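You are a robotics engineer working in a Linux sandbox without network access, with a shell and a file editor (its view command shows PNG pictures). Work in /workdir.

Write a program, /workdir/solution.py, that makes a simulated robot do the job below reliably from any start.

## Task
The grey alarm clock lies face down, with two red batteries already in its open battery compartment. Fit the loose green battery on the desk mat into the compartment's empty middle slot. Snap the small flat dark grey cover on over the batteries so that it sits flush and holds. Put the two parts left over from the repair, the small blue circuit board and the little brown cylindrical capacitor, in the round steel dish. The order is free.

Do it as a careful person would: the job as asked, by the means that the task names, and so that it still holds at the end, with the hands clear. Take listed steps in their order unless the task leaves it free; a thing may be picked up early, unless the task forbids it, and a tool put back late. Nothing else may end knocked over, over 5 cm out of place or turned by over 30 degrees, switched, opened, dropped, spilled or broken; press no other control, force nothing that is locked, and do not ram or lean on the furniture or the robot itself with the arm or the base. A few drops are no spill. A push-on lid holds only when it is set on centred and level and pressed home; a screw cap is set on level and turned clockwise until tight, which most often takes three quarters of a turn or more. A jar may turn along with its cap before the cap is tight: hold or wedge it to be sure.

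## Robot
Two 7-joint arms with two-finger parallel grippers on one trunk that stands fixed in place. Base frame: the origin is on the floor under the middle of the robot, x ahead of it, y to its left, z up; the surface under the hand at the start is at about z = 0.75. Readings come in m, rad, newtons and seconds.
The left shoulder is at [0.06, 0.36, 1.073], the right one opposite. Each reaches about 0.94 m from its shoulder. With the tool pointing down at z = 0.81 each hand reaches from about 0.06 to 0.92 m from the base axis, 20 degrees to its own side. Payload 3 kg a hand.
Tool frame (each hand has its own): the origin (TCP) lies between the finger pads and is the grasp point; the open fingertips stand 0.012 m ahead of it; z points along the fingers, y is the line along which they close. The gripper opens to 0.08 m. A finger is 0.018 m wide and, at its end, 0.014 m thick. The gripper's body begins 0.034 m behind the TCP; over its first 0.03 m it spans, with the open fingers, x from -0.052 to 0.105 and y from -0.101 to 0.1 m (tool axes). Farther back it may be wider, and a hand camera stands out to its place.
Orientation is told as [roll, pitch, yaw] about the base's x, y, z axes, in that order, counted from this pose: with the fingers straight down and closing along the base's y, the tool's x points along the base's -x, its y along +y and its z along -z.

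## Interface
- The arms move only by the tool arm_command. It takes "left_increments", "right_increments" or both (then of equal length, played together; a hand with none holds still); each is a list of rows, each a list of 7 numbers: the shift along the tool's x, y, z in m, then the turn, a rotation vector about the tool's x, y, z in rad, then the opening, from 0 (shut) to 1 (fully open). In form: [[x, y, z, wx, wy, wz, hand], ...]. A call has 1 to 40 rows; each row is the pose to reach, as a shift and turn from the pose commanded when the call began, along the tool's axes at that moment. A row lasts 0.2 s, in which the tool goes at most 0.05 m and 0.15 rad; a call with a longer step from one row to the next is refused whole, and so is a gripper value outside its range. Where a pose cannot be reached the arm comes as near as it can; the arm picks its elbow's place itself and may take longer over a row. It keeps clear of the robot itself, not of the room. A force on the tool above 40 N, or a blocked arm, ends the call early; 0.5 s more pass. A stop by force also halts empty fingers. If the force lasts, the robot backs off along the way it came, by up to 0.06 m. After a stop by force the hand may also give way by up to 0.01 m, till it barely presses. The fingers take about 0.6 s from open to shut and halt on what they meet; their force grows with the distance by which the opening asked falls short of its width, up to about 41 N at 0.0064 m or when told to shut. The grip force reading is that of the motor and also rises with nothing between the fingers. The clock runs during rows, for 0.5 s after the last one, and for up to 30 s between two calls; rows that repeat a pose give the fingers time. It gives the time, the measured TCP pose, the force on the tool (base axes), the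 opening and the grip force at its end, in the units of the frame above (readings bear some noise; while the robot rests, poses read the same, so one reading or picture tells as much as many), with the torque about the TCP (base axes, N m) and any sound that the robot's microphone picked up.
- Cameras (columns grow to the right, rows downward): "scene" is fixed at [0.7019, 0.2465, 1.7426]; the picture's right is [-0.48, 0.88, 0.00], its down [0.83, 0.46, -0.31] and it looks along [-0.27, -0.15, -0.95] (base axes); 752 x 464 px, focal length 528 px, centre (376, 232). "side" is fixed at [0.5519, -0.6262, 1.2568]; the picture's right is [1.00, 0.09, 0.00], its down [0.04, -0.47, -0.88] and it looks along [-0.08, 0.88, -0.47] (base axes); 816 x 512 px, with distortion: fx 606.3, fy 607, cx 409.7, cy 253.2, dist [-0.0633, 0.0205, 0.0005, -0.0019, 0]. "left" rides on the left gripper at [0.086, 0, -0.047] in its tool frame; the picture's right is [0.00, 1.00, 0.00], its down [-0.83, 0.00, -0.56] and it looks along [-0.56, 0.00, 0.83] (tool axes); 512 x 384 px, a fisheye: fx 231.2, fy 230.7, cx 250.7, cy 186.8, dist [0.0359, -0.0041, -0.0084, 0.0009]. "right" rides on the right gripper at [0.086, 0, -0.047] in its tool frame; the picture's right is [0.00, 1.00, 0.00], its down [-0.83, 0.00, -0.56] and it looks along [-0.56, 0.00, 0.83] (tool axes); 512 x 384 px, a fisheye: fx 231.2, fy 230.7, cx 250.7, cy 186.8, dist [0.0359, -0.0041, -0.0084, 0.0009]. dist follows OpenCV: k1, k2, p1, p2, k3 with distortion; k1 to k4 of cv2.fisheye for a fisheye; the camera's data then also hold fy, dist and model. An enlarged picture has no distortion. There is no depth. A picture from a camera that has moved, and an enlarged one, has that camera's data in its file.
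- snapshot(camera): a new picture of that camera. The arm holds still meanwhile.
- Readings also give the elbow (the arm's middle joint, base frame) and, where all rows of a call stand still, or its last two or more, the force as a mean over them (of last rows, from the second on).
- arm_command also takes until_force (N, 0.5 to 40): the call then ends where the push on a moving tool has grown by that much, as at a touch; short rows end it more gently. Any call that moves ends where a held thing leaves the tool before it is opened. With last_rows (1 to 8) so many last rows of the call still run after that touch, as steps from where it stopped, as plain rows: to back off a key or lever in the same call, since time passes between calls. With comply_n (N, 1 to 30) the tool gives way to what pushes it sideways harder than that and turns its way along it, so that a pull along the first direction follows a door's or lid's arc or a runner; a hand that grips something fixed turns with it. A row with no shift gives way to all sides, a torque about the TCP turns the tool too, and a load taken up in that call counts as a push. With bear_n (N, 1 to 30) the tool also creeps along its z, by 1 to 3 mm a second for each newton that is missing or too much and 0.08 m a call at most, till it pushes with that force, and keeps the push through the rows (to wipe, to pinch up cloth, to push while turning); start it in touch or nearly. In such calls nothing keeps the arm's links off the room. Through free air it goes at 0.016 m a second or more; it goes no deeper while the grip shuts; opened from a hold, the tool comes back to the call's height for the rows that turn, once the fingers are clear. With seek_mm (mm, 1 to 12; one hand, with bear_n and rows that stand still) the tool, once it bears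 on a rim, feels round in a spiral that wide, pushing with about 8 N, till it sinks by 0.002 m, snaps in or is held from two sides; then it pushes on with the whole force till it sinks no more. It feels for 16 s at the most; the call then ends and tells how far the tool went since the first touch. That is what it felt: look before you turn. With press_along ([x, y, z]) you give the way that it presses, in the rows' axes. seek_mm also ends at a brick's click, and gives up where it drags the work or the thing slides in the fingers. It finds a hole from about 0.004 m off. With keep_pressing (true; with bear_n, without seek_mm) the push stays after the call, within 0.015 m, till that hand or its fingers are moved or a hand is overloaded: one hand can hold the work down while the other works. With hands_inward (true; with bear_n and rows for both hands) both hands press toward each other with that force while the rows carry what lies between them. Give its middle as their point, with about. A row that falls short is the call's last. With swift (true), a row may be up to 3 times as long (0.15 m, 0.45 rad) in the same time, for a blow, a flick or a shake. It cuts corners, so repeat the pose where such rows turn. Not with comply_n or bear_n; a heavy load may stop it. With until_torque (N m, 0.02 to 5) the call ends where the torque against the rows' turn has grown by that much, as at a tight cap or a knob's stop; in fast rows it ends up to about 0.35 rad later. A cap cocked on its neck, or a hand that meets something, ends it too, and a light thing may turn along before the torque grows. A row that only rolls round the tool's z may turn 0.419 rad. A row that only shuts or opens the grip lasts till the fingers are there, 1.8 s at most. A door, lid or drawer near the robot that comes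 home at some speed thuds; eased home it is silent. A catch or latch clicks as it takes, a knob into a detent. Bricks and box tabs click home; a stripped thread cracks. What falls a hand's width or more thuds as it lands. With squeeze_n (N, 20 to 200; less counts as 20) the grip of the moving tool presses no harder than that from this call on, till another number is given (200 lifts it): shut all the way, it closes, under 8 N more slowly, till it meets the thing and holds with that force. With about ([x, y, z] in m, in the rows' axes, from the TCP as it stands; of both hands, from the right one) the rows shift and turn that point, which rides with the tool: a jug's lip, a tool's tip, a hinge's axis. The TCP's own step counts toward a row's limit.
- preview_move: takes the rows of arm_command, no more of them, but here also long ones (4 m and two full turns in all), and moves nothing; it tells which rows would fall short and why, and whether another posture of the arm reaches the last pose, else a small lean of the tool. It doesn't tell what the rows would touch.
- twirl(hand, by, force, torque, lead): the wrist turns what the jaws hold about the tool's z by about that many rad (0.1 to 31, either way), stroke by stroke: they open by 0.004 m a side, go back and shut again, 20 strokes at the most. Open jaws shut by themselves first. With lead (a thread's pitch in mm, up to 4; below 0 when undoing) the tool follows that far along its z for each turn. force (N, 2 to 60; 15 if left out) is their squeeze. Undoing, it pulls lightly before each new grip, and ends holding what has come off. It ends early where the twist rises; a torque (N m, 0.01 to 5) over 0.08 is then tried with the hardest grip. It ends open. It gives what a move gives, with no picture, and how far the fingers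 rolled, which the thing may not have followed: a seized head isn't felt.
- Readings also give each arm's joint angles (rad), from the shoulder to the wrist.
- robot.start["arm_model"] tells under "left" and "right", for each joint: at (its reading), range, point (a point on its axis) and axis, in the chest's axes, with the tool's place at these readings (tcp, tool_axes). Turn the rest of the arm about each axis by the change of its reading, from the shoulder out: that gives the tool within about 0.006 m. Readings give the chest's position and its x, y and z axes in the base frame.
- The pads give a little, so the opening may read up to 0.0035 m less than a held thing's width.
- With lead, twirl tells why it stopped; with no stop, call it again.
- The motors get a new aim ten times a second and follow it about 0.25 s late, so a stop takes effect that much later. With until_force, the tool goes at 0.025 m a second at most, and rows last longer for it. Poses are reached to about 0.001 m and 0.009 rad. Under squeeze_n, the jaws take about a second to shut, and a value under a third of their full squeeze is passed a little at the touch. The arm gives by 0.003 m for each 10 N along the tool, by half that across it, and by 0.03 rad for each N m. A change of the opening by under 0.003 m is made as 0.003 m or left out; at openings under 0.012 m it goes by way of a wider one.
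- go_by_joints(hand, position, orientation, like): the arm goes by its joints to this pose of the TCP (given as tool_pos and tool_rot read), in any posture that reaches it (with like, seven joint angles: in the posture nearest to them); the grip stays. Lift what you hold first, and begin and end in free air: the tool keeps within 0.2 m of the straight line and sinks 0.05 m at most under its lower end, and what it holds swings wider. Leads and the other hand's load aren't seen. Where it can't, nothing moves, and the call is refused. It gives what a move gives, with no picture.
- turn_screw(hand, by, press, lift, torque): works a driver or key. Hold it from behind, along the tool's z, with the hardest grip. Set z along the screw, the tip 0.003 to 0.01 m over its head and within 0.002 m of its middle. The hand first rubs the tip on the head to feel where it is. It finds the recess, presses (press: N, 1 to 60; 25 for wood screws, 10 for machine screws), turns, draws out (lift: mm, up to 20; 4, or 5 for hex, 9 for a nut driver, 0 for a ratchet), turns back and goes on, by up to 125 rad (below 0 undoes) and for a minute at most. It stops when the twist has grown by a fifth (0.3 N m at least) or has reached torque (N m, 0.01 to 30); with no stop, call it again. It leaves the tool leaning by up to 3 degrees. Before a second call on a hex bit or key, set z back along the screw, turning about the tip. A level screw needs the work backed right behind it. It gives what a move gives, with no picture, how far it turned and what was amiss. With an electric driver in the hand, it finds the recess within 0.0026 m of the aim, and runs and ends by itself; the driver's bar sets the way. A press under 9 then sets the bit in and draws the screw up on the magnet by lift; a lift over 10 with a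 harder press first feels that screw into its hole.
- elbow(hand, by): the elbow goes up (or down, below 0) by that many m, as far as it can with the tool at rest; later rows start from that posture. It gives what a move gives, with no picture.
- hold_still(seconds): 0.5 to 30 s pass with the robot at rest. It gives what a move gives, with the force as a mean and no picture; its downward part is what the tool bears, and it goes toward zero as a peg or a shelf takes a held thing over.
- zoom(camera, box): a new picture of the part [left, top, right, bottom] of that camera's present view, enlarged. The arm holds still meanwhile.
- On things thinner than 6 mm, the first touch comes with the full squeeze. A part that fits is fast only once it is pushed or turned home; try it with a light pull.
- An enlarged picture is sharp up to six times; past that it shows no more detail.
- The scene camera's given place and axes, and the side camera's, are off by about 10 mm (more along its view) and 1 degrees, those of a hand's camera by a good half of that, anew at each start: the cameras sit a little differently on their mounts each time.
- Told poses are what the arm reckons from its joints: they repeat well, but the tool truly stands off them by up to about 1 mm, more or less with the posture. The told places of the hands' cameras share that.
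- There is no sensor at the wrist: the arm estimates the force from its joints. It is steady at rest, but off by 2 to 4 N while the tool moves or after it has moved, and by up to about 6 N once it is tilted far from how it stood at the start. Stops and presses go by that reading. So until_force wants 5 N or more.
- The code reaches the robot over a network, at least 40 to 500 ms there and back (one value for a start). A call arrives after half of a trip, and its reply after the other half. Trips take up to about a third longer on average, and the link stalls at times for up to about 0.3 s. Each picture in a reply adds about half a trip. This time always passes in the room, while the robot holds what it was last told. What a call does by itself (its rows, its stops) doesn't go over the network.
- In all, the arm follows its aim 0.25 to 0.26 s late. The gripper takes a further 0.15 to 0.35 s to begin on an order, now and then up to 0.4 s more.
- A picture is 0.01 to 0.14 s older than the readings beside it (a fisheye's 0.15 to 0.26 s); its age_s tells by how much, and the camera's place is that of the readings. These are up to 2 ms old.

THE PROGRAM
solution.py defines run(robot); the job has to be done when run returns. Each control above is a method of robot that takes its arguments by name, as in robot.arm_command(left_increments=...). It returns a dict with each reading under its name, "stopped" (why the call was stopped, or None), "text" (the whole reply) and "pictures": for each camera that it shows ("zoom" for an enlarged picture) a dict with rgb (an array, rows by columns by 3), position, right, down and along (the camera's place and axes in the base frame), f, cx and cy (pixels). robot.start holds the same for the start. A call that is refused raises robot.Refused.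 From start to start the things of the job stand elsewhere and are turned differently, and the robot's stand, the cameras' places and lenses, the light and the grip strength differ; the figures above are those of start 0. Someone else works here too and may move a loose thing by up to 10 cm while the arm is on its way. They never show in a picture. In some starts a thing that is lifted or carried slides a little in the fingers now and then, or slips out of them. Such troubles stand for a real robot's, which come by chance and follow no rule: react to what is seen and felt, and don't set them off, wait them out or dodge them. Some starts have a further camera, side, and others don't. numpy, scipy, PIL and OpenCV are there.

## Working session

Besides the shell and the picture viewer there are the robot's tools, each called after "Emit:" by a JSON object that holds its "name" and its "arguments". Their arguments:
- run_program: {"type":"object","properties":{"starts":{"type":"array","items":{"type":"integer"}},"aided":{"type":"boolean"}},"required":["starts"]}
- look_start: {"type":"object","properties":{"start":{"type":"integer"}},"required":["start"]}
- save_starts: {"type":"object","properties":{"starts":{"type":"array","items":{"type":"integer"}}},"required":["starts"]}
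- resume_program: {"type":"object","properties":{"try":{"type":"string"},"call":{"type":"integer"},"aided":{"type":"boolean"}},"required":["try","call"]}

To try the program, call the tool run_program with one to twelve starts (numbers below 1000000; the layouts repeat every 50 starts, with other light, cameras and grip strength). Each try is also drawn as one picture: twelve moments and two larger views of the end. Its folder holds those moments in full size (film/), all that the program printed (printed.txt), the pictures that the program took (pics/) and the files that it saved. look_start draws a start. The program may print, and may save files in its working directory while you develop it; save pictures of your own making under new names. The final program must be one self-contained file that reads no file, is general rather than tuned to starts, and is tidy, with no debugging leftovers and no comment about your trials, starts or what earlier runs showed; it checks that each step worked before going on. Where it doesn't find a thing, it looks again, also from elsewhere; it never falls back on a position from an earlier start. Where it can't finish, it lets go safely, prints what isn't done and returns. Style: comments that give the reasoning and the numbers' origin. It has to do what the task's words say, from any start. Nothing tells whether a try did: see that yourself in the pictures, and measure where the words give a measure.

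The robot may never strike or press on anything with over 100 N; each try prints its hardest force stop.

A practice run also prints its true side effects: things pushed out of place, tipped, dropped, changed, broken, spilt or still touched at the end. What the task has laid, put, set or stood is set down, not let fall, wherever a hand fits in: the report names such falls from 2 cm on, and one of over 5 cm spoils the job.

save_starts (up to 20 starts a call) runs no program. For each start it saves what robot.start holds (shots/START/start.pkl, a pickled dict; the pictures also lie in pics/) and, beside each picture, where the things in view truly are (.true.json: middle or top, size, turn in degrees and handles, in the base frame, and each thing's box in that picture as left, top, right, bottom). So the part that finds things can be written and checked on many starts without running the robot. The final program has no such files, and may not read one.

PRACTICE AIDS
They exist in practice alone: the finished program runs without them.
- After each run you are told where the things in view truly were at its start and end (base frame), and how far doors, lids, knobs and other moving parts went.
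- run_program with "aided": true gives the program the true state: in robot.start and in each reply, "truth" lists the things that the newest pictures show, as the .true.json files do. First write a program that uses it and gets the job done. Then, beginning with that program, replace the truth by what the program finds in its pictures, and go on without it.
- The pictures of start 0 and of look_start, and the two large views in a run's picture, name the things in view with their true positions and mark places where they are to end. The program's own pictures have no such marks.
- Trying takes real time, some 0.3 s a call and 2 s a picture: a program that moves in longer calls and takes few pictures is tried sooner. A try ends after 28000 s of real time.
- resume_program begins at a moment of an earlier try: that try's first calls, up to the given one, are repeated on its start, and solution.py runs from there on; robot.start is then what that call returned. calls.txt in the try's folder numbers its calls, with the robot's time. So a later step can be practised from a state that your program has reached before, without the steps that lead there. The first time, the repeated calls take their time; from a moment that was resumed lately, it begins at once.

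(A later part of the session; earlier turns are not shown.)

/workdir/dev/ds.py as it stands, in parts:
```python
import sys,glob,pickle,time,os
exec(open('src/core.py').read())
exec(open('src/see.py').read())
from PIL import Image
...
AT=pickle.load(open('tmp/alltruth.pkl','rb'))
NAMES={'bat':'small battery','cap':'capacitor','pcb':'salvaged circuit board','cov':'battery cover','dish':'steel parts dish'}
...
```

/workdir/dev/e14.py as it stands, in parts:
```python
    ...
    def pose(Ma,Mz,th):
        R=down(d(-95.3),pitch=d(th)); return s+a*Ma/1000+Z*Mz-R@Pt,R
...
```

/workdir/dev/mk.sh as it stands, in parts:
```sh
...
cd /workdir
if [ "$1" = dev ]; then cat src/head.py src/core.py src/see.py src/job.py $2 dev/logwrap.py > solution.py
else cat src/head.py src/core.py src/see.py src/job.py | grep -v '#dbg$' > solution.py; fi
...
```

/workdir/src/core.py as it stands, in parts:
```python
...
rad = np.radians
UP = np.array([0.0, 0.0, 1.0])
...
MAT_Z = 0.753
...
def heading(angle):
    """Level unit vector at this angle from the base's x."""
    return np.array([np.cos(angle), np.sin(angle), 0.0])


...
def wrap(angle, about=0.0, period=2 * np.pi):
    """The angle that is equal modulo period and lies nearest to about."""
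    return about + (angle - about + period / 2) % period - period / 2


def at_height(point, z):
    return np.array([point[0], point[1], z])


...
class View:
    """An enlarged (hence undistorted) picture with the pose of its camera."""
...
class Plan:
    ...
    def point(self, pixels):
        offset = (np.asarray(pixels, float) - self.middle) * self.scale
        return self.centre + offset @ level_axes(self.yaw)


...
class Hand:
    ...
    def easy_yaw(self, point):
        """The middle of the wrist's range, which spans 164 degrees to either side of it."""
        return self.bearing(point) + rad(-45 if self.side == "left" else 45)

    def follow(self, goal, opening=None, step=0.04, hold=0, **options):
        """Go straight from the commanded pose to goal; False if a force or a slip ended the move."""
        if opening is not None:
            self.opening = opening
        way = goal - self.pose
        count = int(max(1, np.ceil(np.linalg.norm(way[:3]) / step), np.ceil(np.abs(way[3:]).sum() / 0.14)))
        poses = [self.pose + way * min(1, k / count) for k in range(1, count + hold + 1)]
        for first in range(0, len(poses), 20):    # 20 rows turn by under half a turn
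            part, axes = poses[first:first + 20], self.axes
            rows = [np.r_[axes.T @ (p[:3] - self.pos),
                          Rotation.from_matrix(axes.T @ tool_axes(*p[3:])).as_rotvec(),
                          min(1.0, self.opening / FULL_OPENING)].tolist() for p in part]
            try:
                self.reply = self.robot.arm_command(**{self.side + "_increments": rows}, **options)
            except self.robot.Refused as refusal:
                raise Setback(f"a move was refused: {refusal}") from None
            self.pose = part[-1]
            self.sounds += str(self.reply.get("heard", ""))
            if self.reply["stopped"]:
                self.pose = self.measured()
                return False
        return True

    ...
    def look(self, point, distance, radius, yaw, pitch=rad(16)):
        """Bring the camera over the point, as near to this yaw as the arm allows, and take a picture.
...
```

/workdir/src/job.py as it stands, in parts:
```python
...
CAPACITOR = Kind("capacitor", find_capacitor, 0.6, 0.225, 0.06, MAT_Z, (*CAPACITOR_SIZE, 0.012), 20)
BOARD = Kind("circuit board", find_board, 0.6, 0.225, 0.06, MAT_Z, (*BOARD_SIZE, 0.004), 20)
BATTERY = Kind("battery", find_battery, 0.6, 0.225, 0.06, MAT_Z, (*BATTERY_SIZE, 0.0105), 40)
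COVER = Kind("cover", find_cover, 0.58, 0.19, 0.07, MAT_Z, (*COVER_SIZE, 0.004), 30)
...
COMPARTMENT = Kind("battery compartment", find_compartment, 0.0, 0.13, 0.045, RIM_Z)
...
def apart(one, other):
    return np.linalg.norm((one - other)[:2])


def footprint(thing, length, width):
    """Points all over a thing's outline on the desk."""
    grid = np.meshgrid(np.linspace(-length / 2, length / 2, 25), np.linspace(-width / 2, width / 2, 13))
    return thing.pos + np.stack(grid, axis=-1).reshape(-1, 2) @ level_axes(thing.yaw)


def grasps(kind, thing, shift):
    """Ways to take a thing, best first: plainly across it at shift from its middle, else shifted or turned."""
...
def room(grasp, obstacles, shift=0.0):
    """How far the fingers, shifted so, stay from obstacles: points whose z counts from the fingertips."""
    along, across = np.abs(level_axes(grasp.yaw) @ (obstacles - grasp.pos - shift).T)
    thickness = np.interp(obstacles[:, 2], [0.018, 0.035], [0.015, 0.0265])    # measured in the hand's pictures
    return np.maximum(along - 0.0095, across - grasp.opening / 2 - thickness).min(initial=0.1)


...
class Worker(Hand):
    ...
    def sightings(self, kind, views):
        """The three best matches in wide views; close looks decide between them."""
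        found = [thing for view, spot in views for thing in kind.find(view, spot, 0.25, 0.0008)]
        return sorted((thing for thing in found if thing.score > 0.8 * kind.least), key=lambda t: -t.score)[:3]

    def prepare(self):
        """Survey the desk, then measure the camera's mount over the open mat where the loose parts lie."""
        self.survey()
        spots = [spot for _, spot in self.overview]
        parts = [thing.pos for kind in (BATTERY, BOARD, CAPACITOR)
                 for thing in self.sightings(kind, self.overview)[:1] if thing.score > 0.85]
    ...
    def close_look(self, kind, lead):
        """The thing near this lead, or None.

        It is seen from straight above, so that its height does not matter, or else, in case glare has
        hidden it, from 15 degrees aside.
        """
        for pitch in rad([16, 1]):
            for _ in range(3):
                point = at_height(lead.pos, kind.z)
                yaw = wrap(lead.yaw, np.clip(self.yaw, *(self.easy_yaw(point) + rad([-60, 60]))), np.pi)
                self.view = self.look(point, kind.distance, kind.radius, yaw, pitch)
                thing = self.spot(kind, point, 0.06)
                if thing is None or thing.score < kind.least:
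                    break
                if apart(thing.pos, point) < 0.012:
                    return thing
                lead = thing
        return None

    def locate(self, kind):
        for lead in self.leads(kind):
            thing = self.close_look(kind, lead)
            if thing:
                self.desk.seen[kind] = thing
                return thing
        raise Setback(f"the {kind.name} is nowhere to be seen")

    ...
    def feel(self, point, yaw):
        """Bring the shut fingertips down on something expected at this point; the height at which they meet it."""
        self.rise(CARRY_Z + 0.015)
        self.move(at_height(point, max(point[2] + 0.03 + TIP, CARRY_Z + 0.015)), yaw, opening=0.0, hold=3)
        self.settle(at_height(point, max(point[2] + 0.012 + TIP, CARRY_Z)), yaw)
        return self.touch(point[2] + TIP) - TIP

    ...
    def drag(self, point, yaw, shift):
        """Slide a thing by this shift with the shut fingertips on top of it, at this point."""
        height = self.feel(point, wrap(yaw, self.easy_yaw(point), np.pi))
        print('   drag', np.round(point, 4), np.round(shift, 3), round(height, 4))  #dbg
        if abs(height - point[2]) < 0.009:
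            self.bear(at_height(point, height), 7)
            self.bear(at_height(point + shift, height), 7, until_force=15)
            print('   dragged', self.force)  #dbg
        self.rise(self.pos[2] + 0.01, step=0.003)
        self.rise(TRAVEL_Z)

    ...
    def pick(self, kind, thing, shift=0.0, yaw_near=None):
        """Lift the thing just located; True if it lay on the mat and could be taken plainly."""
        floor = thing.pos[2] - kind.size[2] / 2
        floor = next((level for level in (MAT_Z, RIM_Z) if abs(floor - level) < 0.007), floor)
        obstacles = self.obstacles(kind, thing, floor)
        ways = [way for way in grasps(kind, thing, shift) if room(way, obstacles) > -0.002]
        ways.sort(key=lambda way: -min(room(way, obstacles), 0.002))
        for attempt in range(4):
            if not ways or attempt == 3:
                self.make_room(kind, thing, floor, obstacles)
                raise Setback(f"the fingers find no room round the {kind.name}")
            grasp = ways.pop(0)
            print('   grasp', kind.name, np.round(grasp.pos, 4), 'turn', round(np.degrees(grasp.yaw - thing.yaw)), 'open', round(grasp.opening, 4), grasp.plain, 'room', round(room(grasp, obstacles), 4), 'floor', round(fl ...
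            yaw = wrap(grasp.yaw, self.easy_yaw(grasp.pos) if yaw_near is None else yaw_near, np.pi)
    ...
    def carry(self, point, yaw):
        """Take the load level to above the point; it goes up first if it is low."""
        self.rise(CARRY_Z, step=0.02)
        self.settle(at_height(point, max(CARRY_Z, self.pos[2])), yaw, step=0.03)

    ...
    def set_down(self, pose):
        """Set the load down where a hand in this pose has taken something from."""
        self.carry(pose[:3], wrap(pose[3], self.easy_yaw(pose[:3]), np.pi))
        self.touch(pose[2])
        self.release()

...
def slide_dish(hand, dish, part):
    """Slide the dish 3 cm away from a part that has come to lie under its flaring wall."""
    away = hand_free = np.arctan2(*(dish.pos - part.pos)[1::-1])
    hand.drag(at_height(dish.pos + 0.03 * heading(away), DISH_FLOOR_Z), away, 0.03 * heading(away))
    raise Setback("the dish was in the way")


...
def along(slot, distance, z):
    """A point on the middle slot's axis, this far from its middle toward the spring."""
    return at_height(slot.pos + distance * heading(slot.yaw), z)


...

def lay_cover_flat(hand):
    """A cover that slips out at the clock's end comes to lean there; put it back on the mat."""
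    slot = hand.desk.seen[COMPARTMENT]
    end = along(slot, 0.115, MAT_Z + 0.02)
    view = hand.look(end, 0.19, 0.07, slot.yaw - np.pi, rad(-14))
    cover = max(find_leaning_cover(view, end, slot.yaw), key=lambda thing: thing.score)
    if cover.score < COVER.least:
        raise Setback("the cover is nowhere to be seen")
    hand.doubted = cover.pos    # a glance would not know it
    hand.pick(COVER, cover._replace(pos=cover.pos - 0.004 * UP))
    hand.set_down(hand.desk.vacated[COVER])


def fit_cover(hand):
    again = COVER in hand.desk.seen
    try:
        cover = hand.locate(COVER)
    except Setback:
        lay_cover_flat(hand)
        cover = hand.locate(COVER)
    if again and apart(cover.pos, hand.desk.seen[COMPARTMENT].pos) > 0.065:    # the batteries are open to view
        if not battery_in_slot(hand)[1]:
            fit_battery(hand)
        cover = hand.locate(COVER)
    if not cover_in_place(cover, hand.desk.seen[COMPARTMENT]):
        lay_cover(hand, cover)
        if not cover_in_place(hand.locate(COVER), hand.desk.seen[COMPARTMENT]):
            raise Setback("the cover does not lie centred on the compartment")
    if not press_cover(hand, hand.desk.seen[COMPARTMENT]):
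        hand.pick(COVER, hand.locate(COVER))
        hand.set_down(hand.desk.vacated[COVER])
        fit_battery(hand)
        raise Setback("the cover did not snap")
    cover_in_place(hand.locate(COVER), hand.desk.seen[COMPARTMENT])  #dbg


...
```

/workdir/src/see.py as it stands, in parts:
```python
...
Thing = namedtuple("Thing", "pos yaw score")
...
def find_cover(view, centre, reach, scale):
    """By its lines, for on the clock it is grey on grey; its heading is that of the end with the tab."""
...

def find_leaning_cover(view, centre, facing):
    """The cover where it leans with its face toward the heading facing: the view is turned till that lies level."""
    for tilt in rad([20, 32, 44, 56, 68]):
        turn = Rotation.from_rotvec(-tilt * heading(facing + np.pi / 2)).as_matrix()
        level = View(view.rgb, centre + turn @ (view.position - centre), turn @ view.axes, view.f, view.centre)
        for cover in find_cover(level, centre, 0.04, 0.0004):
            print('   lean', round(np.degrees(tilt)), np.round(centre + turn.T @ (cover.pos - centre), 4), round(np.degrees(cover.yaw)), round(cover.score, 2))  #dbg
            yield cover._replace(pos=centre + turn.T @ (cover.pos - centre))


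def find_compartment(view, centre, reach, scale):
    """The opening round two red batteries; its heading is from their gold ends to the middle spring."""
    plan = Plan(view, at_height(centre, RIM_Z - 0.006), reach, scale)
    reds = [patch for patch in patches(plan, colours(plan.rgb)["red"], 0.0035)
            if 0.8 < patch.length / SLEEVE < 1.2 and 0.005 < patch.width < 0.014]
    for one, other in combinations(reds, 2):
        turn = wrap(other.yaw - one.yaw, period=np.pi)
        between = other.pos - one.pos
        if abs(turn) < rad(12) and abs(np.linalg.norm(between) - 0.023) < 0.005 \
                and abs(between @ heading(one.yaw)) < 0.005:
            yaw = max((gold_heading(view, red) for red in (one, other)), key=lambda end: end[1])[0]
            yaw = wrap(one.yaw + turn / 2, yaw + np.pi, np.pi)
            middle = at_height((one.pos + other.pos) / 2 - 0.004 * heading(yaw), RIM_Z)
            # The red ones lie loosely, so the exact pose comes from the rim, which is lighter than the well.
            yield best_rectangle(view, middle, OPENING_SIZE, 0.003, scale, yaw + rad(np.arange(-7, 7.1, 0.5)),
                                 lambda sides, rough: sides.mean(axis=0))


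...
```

View /workdir/tmp/a.png

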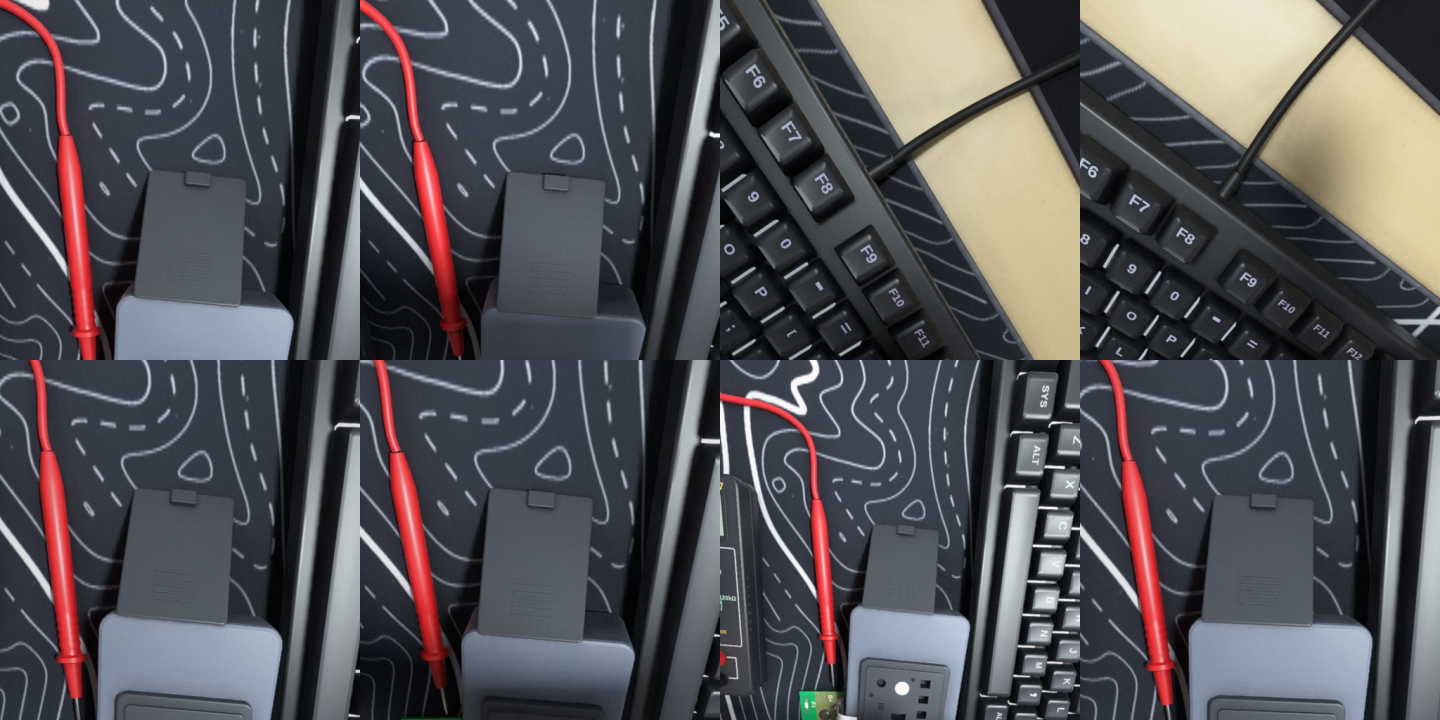

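```bash
cd /workdir; python3 - <<'EOF'
def rep(s,a,b):
    assert s.count(a)==1,(s.count(a),a); return s.replace(a,b)
s=open('src/see.py').read()
s=rep(s,s[s.index('def find_leaning_cover'):s.index('def find_compartment')],'''def find_leaning_cover(view, centre, facing, tilt):
    """The cover where it leans with its face toward the heading facing: the view is turned till that lies level."""
    turn = Rotation.from_rotvec(-tilt * heading(facing + np.pi / 2)).as_matrix()
    level = View(view.rgb, centre + turn @ (view.position - centre), turn @ view.axes, view.f, view.centre)
    cover = next(find_cover(level, centre, 0.04, 0.0004))
    print('   lean', round(np.degrees(tilt)), np.round(centre + turn.T @ (cover.pos - centre), 4), round(np.degrees(cover.yaw)), round(cover.score, 2))  #dbg
    return cover._replace(pos=centre + turn.T @ (cover.pos - centre))


''')
open('src/see.py','w').write(s)
s=open('src/job.py').read()
s=rep(s,s[s.index('def lay_cover_flat'):s.index('    if again and apart')],'''def lay_cover_flat(hand):
    """A cover that slips out over the clock's end comes to lean there; if so, put it back on the mat."""
    slot = hand.desk.seen[COMPARTMENT]
    end = along(slot, 0.118, MAT_Z + 0.02)
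    view = hand.look(end, 0.19, 0.07, slot.yaw - np.pi, rad(-10))
    found = [find_leaning_cover(view, end, slot.yaw, rad(tilt)) for tilt in (0, 12, 24, 36, 48, 60)]
    best = int(np.argmax([cover.score for cover in found]))
    if best > 1 and found[best].score > COVER.least:
        hand.doubted = found[best].pos    # a glance would not know it
        hand.pick(COVER, found[best]._replace(pos=found[best].pos - 0.003 * UP))
        hand.set_down(hand.desk.vacated[COVER])


def fit_cover(hand):
    again = COVER in hand.desk.vacated
    if again:
        lay_cover_flat(hand)
    cover = hand.locate(COVER)
''')
s=rep(s,'''        """The three best matches in wide views; close looks decide between them."""
        found = [thing for view, spot in views for thing in kind.find(view, spot, 0.25, 0.0008)]
        return sorted((thing for thing in found if thing.score > 0.8 * kind.least), key=lambda t: -t.score)[:3]
''','''        """The three best matches in wide views; close looks decide between them.

        Matches well beyond all that has been found so far are left alone: the monitor stands there.
        """
        far = max((thing.pos[0] for thing in self.desk.seen.values()), default=np.inf) + 0.09
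        found = [thing for view, spot in views for thing in kind.find(view, spot, 0.25, 0.0008)
                 if thing.score > 0.8 * kind.least and thing.pos[0] < far]
        return sorted(found, key=lambda thing: -thing.score)[:3]
''')
s=rep(s,'''                yaw = wrap(lead.yaw, np.clip(self.yaw, *(self.easy_yaw(point) + rad([-60, 60]))), np.pi)
                self.view = self.look(point, kind.distance, kind.radius, yaw, pitch)
''','''                self.view = self.look(point, kind.distance, kind.radius, self.in_line(lead.yaw, point), pitch)
''')
s=rep(s,"self.carry(pose[:3], wrap(pose[3], self.easy_yaw(pose[:3]), np.pi))","self.carry(pose[:3], self.in_line(pose[3], pose[:3]))")
s=rep(s,"height = self.feel(point, wrap(yaw, self.easy_yaw(point), np.pi))","height = self.feel(point, self.in_line(yaw, point))")
s=rep(s,"if room(way, obstacles) > -0.002]","if room(way, obstacles) > 0]")
s=rep(s,"away = hand_free = np","away = np")
open('src/job.py','w').write(s)
s=open('src/core.py').read()
s=rep(s,'''    def follow(self''','''    def in_line(self, yaw, point):
        """This yaw or its opposite, whichever is the lesser turn that the wrist allows over the point."""
        return wrap(yaw, np.clip(self.yaw, *(self.easy_yaw(point) + rad([-60, 60]))), np.pi)

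    def follow(self''')
open('src/core.py','w').write(s)
EOF
cat > tmp/room.py <<'EOF'
exec(open('dev/ds.py').read()); exec(open('src/job.py').read())
K={'pcb':BOARD,'cap':CAPACITOR,'bat':BATTERY}
for s,T in AT.items():
    th={n:Thing(np.array(T[NAMES[n]]['centre'])+(0.009*heading(rad(T[NAMES[n]]['yaw'])) if n=='cap' else 0),rad(T[NAMES[n]]['yaw']),1) for n in K}
    d=np.array(T['steel parts dish']['centre']); rim=at_height(d,0.795)+0.076*np.array([heading(a) for a in np.linspace(0,6.3,200)])
    out=[]
    for i,n in enumerate(K):
        ob=np.concatenate([rim]+[footprint(th[m],*K[m].size[:2]) for m in list(K)[i+1:]])-MAT_Z*UP
        W=list(grasps(K[n],th[n],0.011*(n=='bat'))); R=[room(w,ob) for w in W]
        if R[0]<0.003 or apart(th[n].pos,d)<0.1: out.append((n,round(R[0]*1000,1),round(max(R)*1000,1),round(apart(th[n].pos,d),3)))
    if out: print(s,out)
EOF
python3 tmp/room.py
```

```text
0 [('cap', np.float64(-2.5), np.float64(-0.5), np.float64(0.258))]
2 [('cap', np.float64(-4.1), np.float64(13.1), np.float64(0.105))]
9 [('cap', np.float64(-1.6), np.float64(17.7), np.float64(0.107))]
34 [('bat', np.float64(-3.2), np.float64(29.7), np.float64(0.111))]
49 [('cap', np.float64(0.5), np.float64(6.5), np.float64(0.206))]
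```

```bash
cd /workdir; ls; ls src dev tmp | head -150; wc -l src/*.py; cat dev/mk.sh
```

```text
dev
pics
runs
shots
solution.py
src
start0
tmp
dev:
base.py
cal1.py
collect.py
ds.py
e1.py
e10.py
e11.py
e12.py
e13.py
e14.py
e15.py
e2.py
e3.py
e4.py
e5.py
e6.py
e7.py
e8.py
e9.py
ev.py
ev2.py
geo.py
l.sh
lg.sh
logwrap.py
map.py
mk.sh
mkset.py
mont.py
pic.sh
summ.py
x_drop.py
x_lean.py
x_stereo.py

src:
core.py
head.py
job.py
see.py

tmp:
a.png
alltruth.pkl
bad_bat.png
bad_cap.png
bad_cov.png
bad_dish.png
bad_pcb.png
c1.py
c2.py
cal2_023_start0.pkl
cal2_023_start2.pkl
cal2_023_start34.pkl
cal2_023_start49.pkl
cal2_023_start9.pkl
cal2_024_start0.pkl
cal2_024_start10.pkl
cal2_024_start18.pkl
cal2_024_start26.pkl
cal2_024_start27.pkl
cal2_024_start9.pkl
cal2_028_start103.pkl
cal_019_start1.pkl
cal_019_start2.pkl
cal_020_start53.pkl
cal_020_start54.pkl
cal_020_start55.pkl
cal_020_start56.pkl
cal_020_start57.pkl
cal_020_start58.pkl
cal_020_start59.pkl
cal_020_start60.pkl
calib0.pkl
cap1.py
col.py
covmean.npy
d1.py
d10.py
d2.py
d3.py
d4.py
d5.py
d6.py
d7.py
d8.py
d9.py
f0.py
f1.py
job_025.py
job_v1.py
k1.py
k2.py
l0.png
l1.png
layouts.png
newcov.py
o1.txt
o2.txt
plotl.py
room.py
s0.png
set_023_start0.pkl
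set_023_start2.pkl
set_023_start34.pkl
set_023_start49.pkl
set_023_start9.pkl
set_024_start0.pkl
set_024_start10.pkl
set_024_start18.pkl
set_024_start26.pkl
set_024_start27.pkl
set_024_start9.pkl
st1.py
z1.py
z2.py
  306 src/core.py
    0 src/head.py
  544 src/job.py
  267 src/see.py
 1117 total
#!/bin/sh
# mk.sh [dev] [extra file]
cd /workdir
if [ "$1" = dev ]; then cat src/head.py src/core.py src/see.py src/job.py $2 dev/logwrap.py > solution.py
else cat src/head.py src/core.py src/see.py src/job.py | grep -v '#dbg$' > solution.py; fi
python3 -c "import solution" && rm -rf __pycache__
```

```bash
cd /workdir; cat src/core.py
```

```text
from collections import namedtuple
from itertools import combinations, product

import cv2
import numpy as np
from scipy.optimize import least_squares
from scipy.spatial.transform import Rotation

rad = np.radians
UP = np.array([0.0, 0.0, 1.0])

# The robot (metres), from its data sheet and the joints in its arm model.
TIP = 0.012                # the fingertips stand this far ahead of the TCP
WRIST = 0.207              # and the wrist this far behind it
WRIST_REACH = 0.76         # from the shoulder, a little short of the stretched arm
TURN = rad(150)            # the wrist's range to either side, less a margin
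STIFFNESS = 2200           # N/m with which the arm bears down when sent below a surface
FULL_OPENING = 0.08
SHOULDER = {"left": np.array([0.06, 0.36, 1.073]), "right": np.array([0.06, -0.36, 1.073])}
PARK = {"left": (0.45, 0.48, 1.05), "right": (0.36, -0.48, 1.08)}

# Heights: the mat lies 3 mm thick on the desk; nothing on it is taller than 43 mm, the jug beside it 133 mm.
MAT_Z = 0.753
CARRY_Z = MAT_Z + 0.051 + TIP    # low, so that what slips out has not far to fall
TRAVEL_Z = MAT_Z + 0.112         # the gripper's body, 34 mm above the TCP, clears the jug


def heading(angle):
    """Level unit vector at this angle from the base's x."""
    return np.array([np.cos(angle), np.sin(angle), 0.0])


def level_axes(yaw):
    """Rows: along the heading yaw, and a quarter turn anticlockwise from it."""
    return np.array([heading(yaw), heading(yaw + np.pi / 2)])


def wrap(angle, about=0.0, period=2 * np.pi):
    """The angle that is equal modulo period and lies nearest to about."""
    return about + (angle - about + period / 2) % period - period / 2


def at_height(point, z):
    return np.array([point[0], point[1], z])


def tool_axes(yaw, pitch=0.0, roll=0.0):
    """The tool's axes as columns; with all angles zero the fingers point straight down."""
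    return Rotation.from_euler("xyz", [roll, pitch, yaw]).as_matrix() @ np.diag([-1.0, 1.0, -1.0])


class View:
    """An enlarged (hence undistorted) picture with the pose of its camera."""

    def __init__(self, rgb, position, axes, f, centre):
        self.rgb, self.position, self.axes, self.f, self.centre = rgb, position, axes, f, centre

    @classmethod
    def of(cls, picture):
        axes = np.stack([picture[k] for k in ("right", "down", "along")], axis=1)
        return cls(picture["rgb"], np.array(picture["position"]), Rotation.from_matrix(axes).as_matrix(),
                   picture["f"], np.array([picture["cx"], picture["cy"]]))

    def corrected(self, error):
        """The same picture, its camera shifted by error[:3] and turned by error[3:] in its own axes."""
        turn = Rotation.from_rotvec(error[3:]).as_matrix()
        return View(self.rgb, self.position + self.axes @ error[:3], self.axes @ turn, self.f, self.centre)

    def project(self, points):
        local = (points - self.position) @ self.axes
        return self.centre + self.f * local[..., :2] / np.maximum(local[..., 2:], 1e-6)

    def on_plane(self, pixels, z):
        """Where the rays of these pixels meet the level plane at height z."""
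        flat = (np.asarray(pixels, float) - self.centre) / self.f
        rays = flat @ self.axes[:, :2].T + self.axes[:, 2]
        return self.position + rays * (z - self.position[2]) / rays[..., 2:]


class Plan:
    """A view redrawn to scale as from straight above, true for what lies at the centre's height.

    Columns run along the heading yaw and rows a quarter turn anticlockwise from it, so that angles
    in the plan are angles in the base frame less yaw.
    """

    def __init__(self, view, centre, reach, scale, yaw=0.0):
        self.centre, self.scale, self.yaw = np.array(centre, float), scale, yaw
        size = 2 * round(reach / scale) + 1
        self.middle = (size - 1) / 2
        grid = np.stack(np.meshgrid(np.arange(size), np.arange(size)), axis=-1)
        source = view.project(self.point(grid)).astype(np.float32)
        self.seen = ((source > 1) & (source < np.array(view.rgb.shape[1::-1]) - 2)).all(axis=-1)
        self.rgb = cv2.remap(view.rgb, source[..., 0], source[..., 1], cv2.INTER_LINEAR)

    def point(self, pixels):
        offset = (np.asarray(pixels, float) - self.middle) * self.scale
        return self.centre + offset @ level_axes(self.yaw)


def white_balance(rgb):
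    """Gains that take out a camera's colour cast, from the white lines on the dark mat."""
    ground = cv2.medianBlur(rgb, 15)
    lines = (rgb.mean(axis=2) > 1.8 * ground.mean(axis=2) + 10) & (rgb.max(axis=2) < 245) & (ground.max(axis=2) < 100)
    if lines.sum() < 500:
        return np.ones(3)
    return np.array([0.97, 1.0, 1.06]) / np.median(rgb[lines] / np.maximum(rgb[lines][:, 1:2], 1), axis=0)


def mat_matches(views, centre):
    """For each two views that share enough of the mat's print: their numbers, and its pixels in both."""
    sift, found = cv2.SIFT_create(1200), []
    for view in views:
        plan = Plan(view, centre, 0.11, 0.0004)
        # Coloured parts are left out: they stand above the mat, and the board is flat enough to pass for it.
        grey = cv2.blur(colours(plan.rgb)["grey"].astype(np.float32), (9, 9)) > 0.5
        inside = cv2.erode((plan.seen & grey).astype(np.uint8), np.ones((21, 21)))
        keys, marks = sift.detectAndCompute(cv2.cvtColor(plan.rgb, cv2.COLOR_RGB2GRAY), inside)
        found.append((plan.point(np.reshape([k.pt for k in keys], (-1, 2))), marks))
    for (i, (spots, marks)), (j, (other_spots, other_marks)) in combinations(enumerate(found), 2):
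        if min(len(spots), len(other_spots)) < 12:
            continue
        near = np.linalg.norm(spots[:, None] - other_spots, axis=2) < 0.04
        best = cv2.BFMatcher().knnMatch(marks, other_marks, 2, near.astype(np.uint8))
        good = [m[0] for m in best if len(m) == 2 and m[0].distance < 0.7 * m[1].distance]
        if len(good) < 12:
            continue
        a, b = spots[[m.queryIdx for m in good]], other_spots[[m.trainIdx for m in good]]
        flat = np.flatnonzero(cv2.findHomography(a[:, :2], b[:, :2], cv2.RANSAC, 0.0004)[1])
        if len(flat) >= 12:
            flat = flat[::1 + len(flat) // 60]
            yield i, j, views[i].project(a[flat]), views[j].project(b[flat])


def mount_error(views, centre):
    """How a hand camera truly sits, from views of one patch of the mat; None if they do not agree.

    The told pose is off by several millimetres, more than the slot allows. The mat's print is flat,
    so with the right correction every feature of it falls on the same spot from every view.
    """
    pairs = list(mat_matches(views, centre))
    if len(pairs) < 2 * len(views) - 3:
        return None
    # Unknowns, each in units of its expected size: the mount (6 mm, 0.6 degrees), the mat's height
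    # (2 mm), and for each view what the arm's own reckoning is off by (0.3 mm, 1 mrad).
    unit = np.r_[[0.006] * 3, [0.01] * 3, 0.002, ([3e-4] * 3 + [1e-3] * 3) * len(views)]

    def gaps(unknowns):
        x = np.pad(unknowns, (0, len(unit) - len(unknowns))) * unit
        true = [v.corrected(x[:6]).corrected(e) for v, e in zip(views, x[7:].reshape(-1, 6))]
        return np.concatenate([true[j].project(true[i].on_plane(a, MAT_Z + x[6])) - b for i, j, a, b in pairs]).ravel()

    def misfit(unknowns, damping):
        pixels = gaps(unknowns)    # features are good to half a pixel; damping disarms wrong matches
        return np.r_[pixels / 0.5 / (1 + pixels ** 2) ** damping, unknowns]

    rough = least_squares(misfit, np.zeros(7), args=(0.25,)).x
    fine = least_squares(misfit, np.pad(rough, (0, len(unit) - 7)), args=(0.5,), max_nfev=40).x
    print('   fit', len(pairs), np.round(np.percentile(np.abs(gaps(fine)), [50, 75, 90]), 2), np.round((rough * unit[:7]) * 1000, 1), np.round((fine * unit)[:7] * 1000, 1), np.abs(fine[7:]).max().round(1))  #dbg
    return (fine * unit)[:6] if np.percentile(np.abs(gaps(fine)), 75) < 0.6 else None


class Setback(Exception):
    """A step did not go as it should; it may be tried again."""


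class Hand:
    """One arm: moves given as poses in the base frame, and looks with its camera."""

    def __init__(self, robot, side):
        self.robot, self.side, self.reply = robot, side, robot.start
        self.pose = np.zeros(6)    # as commanded: position, yaw (not wrapped), pitch, roll
        self.pose = self.measured()
        self.opening = self.width
        self.lens = robot.start["pictures"][side]
        camera = View.of(self.lens)
        self.mount = self.axes.T @ (camera.position - self.pos), self.axes.T @ camera.axes
        self.error, self.gains = np.zeros(6), None    # the camera's true mount and its white balance
        self.sounds = ""           # what the microphone has picked up during this hand's moves

    pos = property(lambda self: self.pose[:3].copy())
    yaw = property(lambda self: self.pose[3])
    axes = property(lambda self: tool_axes(*self.pose[3:]))
    width = property(lambda self: self.reply[self.side + "_width"])
    force = property(lambda self: np.array(self.reply[self.side + "_ft_force"]))
    tip_z = property(lambda self: self.measured()[2] - TIP)

    def measured(self):
        roll, pitch, yaw = self.reply[self.side + "_tool_rot"]
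        return np.r_[self.reply[self.side + "_tool_pos"], wrap(yaw, self.yaw), pitch, roll]

    def bearing(self, point):
        offset = point - SHOULDER[self.side]
        return np.arctan2(offset[1], offset[0])

    def easy_yaw(self, point):
        """The middle of the wrist's range, which spans 164 degrees to either side of it."""
        return self.bearing(point) + rad(-45 if self.side == "left" else 45)

    def in_line(self, yaw, point):
        """This yaw or its opposite, whichever is the lesser turn that the wrist allows over the point."""
        return wrap(yaw, np.clip(self.yaw, *(self.easy_yaw(point) + rad([-60, 60]))), np.pi)

    def follow(self, goal, opening=None, step=0.04, hold=0, **options):
        """Go straight from the commanded pose to goal; False if a force or a slip ended the move."""
        if opening is not None:
            self.opening = opening
        way = goal - self.pose
        count = int(max(1, np.ceil(np.linalg.norm(way[:3]) / step), np.ceil(np.abs(way[3:]).sum() / 0.14)))
        poses = [self.pose + way * min(1, k / count) for k in range(1, count + hold + 1)]
        for first in range(0, len(poses), 20):    # 20 rows turn by under half a turn
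            part, axes = poses[first:first + 20], self.axes
            rows = [np.r_[axes.T @ (p[:3] - self.pos),
                          Rotation.from_matrix(axes.T @ tool_axes(*p[3:])).as_rotvec(),
                          min(1.0, self.opening / FULL_OPENING)].tolist() for p in part]
            try:
                self.reply = self.robot.arm_command(**{self.side + "_increments": rows}, **options)
            except self.robot.Refused as refusal:
                raise Setback(f"a move was refused: {refusal}") from None
            self.pose = part[-1]
            self.sounds += str(self.reply.get("heard", ""))
            if self.reply["stopped"]:
                self.pose = self.measured()
                return False
        return True

    def move(self, pos, yaw=None, pitch=0.0, roll=0.0, **options):
        """A move through free air. It starts from the measured pose, so errors do not add up."""
        goal = np.r_[pos, self.yaw if yaw is None else yaw, pitch, roll]
        self.pose = self.measured()
        if not self.follow(goal, **options):
            raise Setback(self.reply["stopped"])

    def settle(self, pos, yaw, pitch=0.0, roll=0.0, **options):
        """A move ends up to 1 mm off; going there a second time takes that out."""
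        self.move(pos, yaw, pitch, roll, **options)
        self.move(pos, yaw, pitch, roll)
        if np.linalg.norm(self.measured()[:3] - pos) > 0.003:
            raise Setback("a place is out of the arm's reach")

    def rise(self, z, **options):
        """Straight up till the TCP is at z, unless it is higher already."""
        pose = self.measured()
        if pose[2] < z - 0.002:
            self.move(at_height(pose, z), *pose[3:], **options)

    def set_opening(self, opening):
        self.follow(self.pose, opening, hold=4)

    def touch(self, z, beyond=0.007):
        """Go down till the tool bears on something, which is expected with the TCP at z.

        Rows of 2 mm keep the push under about 10 N. A stop well above z may be the drift of the force
        reading, so it counts only when it comes again at the same height.
        """
        goal, earlier = np.r_[at_height(self.pos, z - beyond), self.pose[3:]], np.inf
        while not self.follow(goal, step=0.002, until_force=5):
            if self.pos[2] < z + 0.002 or earlier - self.pos[2] < 0.001:
                break
            earlier = self.pos[2]
        return self.measured()[2]

    def picture(self, point, radius):
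        """An enlarged picture of all within radius of the point."""
        pose = self.measured()
        axes = tool_axes(*pose[3:])
        camera = View(None, pose[:3] + axes @ self.mount[0], axes @ self.mount[1], 0, 0).corrected(self.error)
        local = (point - camera.position) @ camera.axes
        off_axis = np.hypot(*local[:2])
        middle = (np.array([self.lens["cx"], self.lens["cy"]])
                  + self.lens["f"] * np.arctan2(off_axis, local[2]) * local[:2] / max(off_axis, 1e-9))
        half = self.lens["f"] * np.arctan2(radius, np.linalg.norm(local))
        middle = np.clip(middle, half + 1, np.array(self.lens["rgb"].shape[1::-1]) - half - 1)
        reply = self.robot.zoom(camera=self.side, box=np.r_[middle - half, middle + half].tolist())
        view = View.of(reply["pictures"]["zoom"]).corrected(self.error)
        if self.gains is None:
            self.gains = white_balance(view.rgb)
        view.rgb = np.clip(np.rint(view.rgb * self.gains), 0, 255).astype(np.uint8)
        return view

    def look(self, point, distance, radius, yaw, pitch=rad(16)):
        """Bring the camera over the point, as near to this yaw as the arm allows, and take a picture.

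        The point lies 18 degrees off the lens's axis, on the side away from the fingers, which leaves
        them out of the picture; a pitch of 16 degrees then looks straight down on it.
        """
        sight = self.mount[0] + distance * self.mount[1] @ [0, -np.sin(rad(18)), np.cos(rad(18))]

        def strain(turn):
            wrist = point - tool_axes(turn, pitch) @ (sight + WRIST * UP)
            return max(0.0, np.linalg.norm(wrist - SHOULDER[self.side]) - WRIST_REACH), abs(turn - yaw)

        easy = self.easy_yaw(point)
        yaw = min([np.clip(yaw, easy - TURN, easy + TURN), *np.linspace(easy - TURN, easy + TURN, 31)], key=strain)
        pos = point - tool_axes(yaw, pitch) @ sight
        self.rise(min(pos[2], TRAVEL_Z))
        self.move(pos, yaw, pitch, hold=1)
        return self.picture(point, radius)

    def calibration_views(self, spot):
        # Half a turn in all shows the sideways error; other tilts and distances show the rest.
        stations = ((-90, 16, 0.15, (0.02, 0)), (-45, -12, 0.17, (0, 0)), (0, 16, 0.15, (-0.02, 0.02)),
                    (0, 30, 0.27, (0, 0)), (45, -12, 0.17, (0, 0)), (90, 16, 0.15, (0, -0.02)))
        middle = (2 * self.bearing(spot) + self.easy_yaw(spot)) / 3
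        return [self.look(spot + [*shift, 0], distance, 0.085, middle + rad(turn), rad(pitch))
                for turn, pitch, distance, shift in stations]
```

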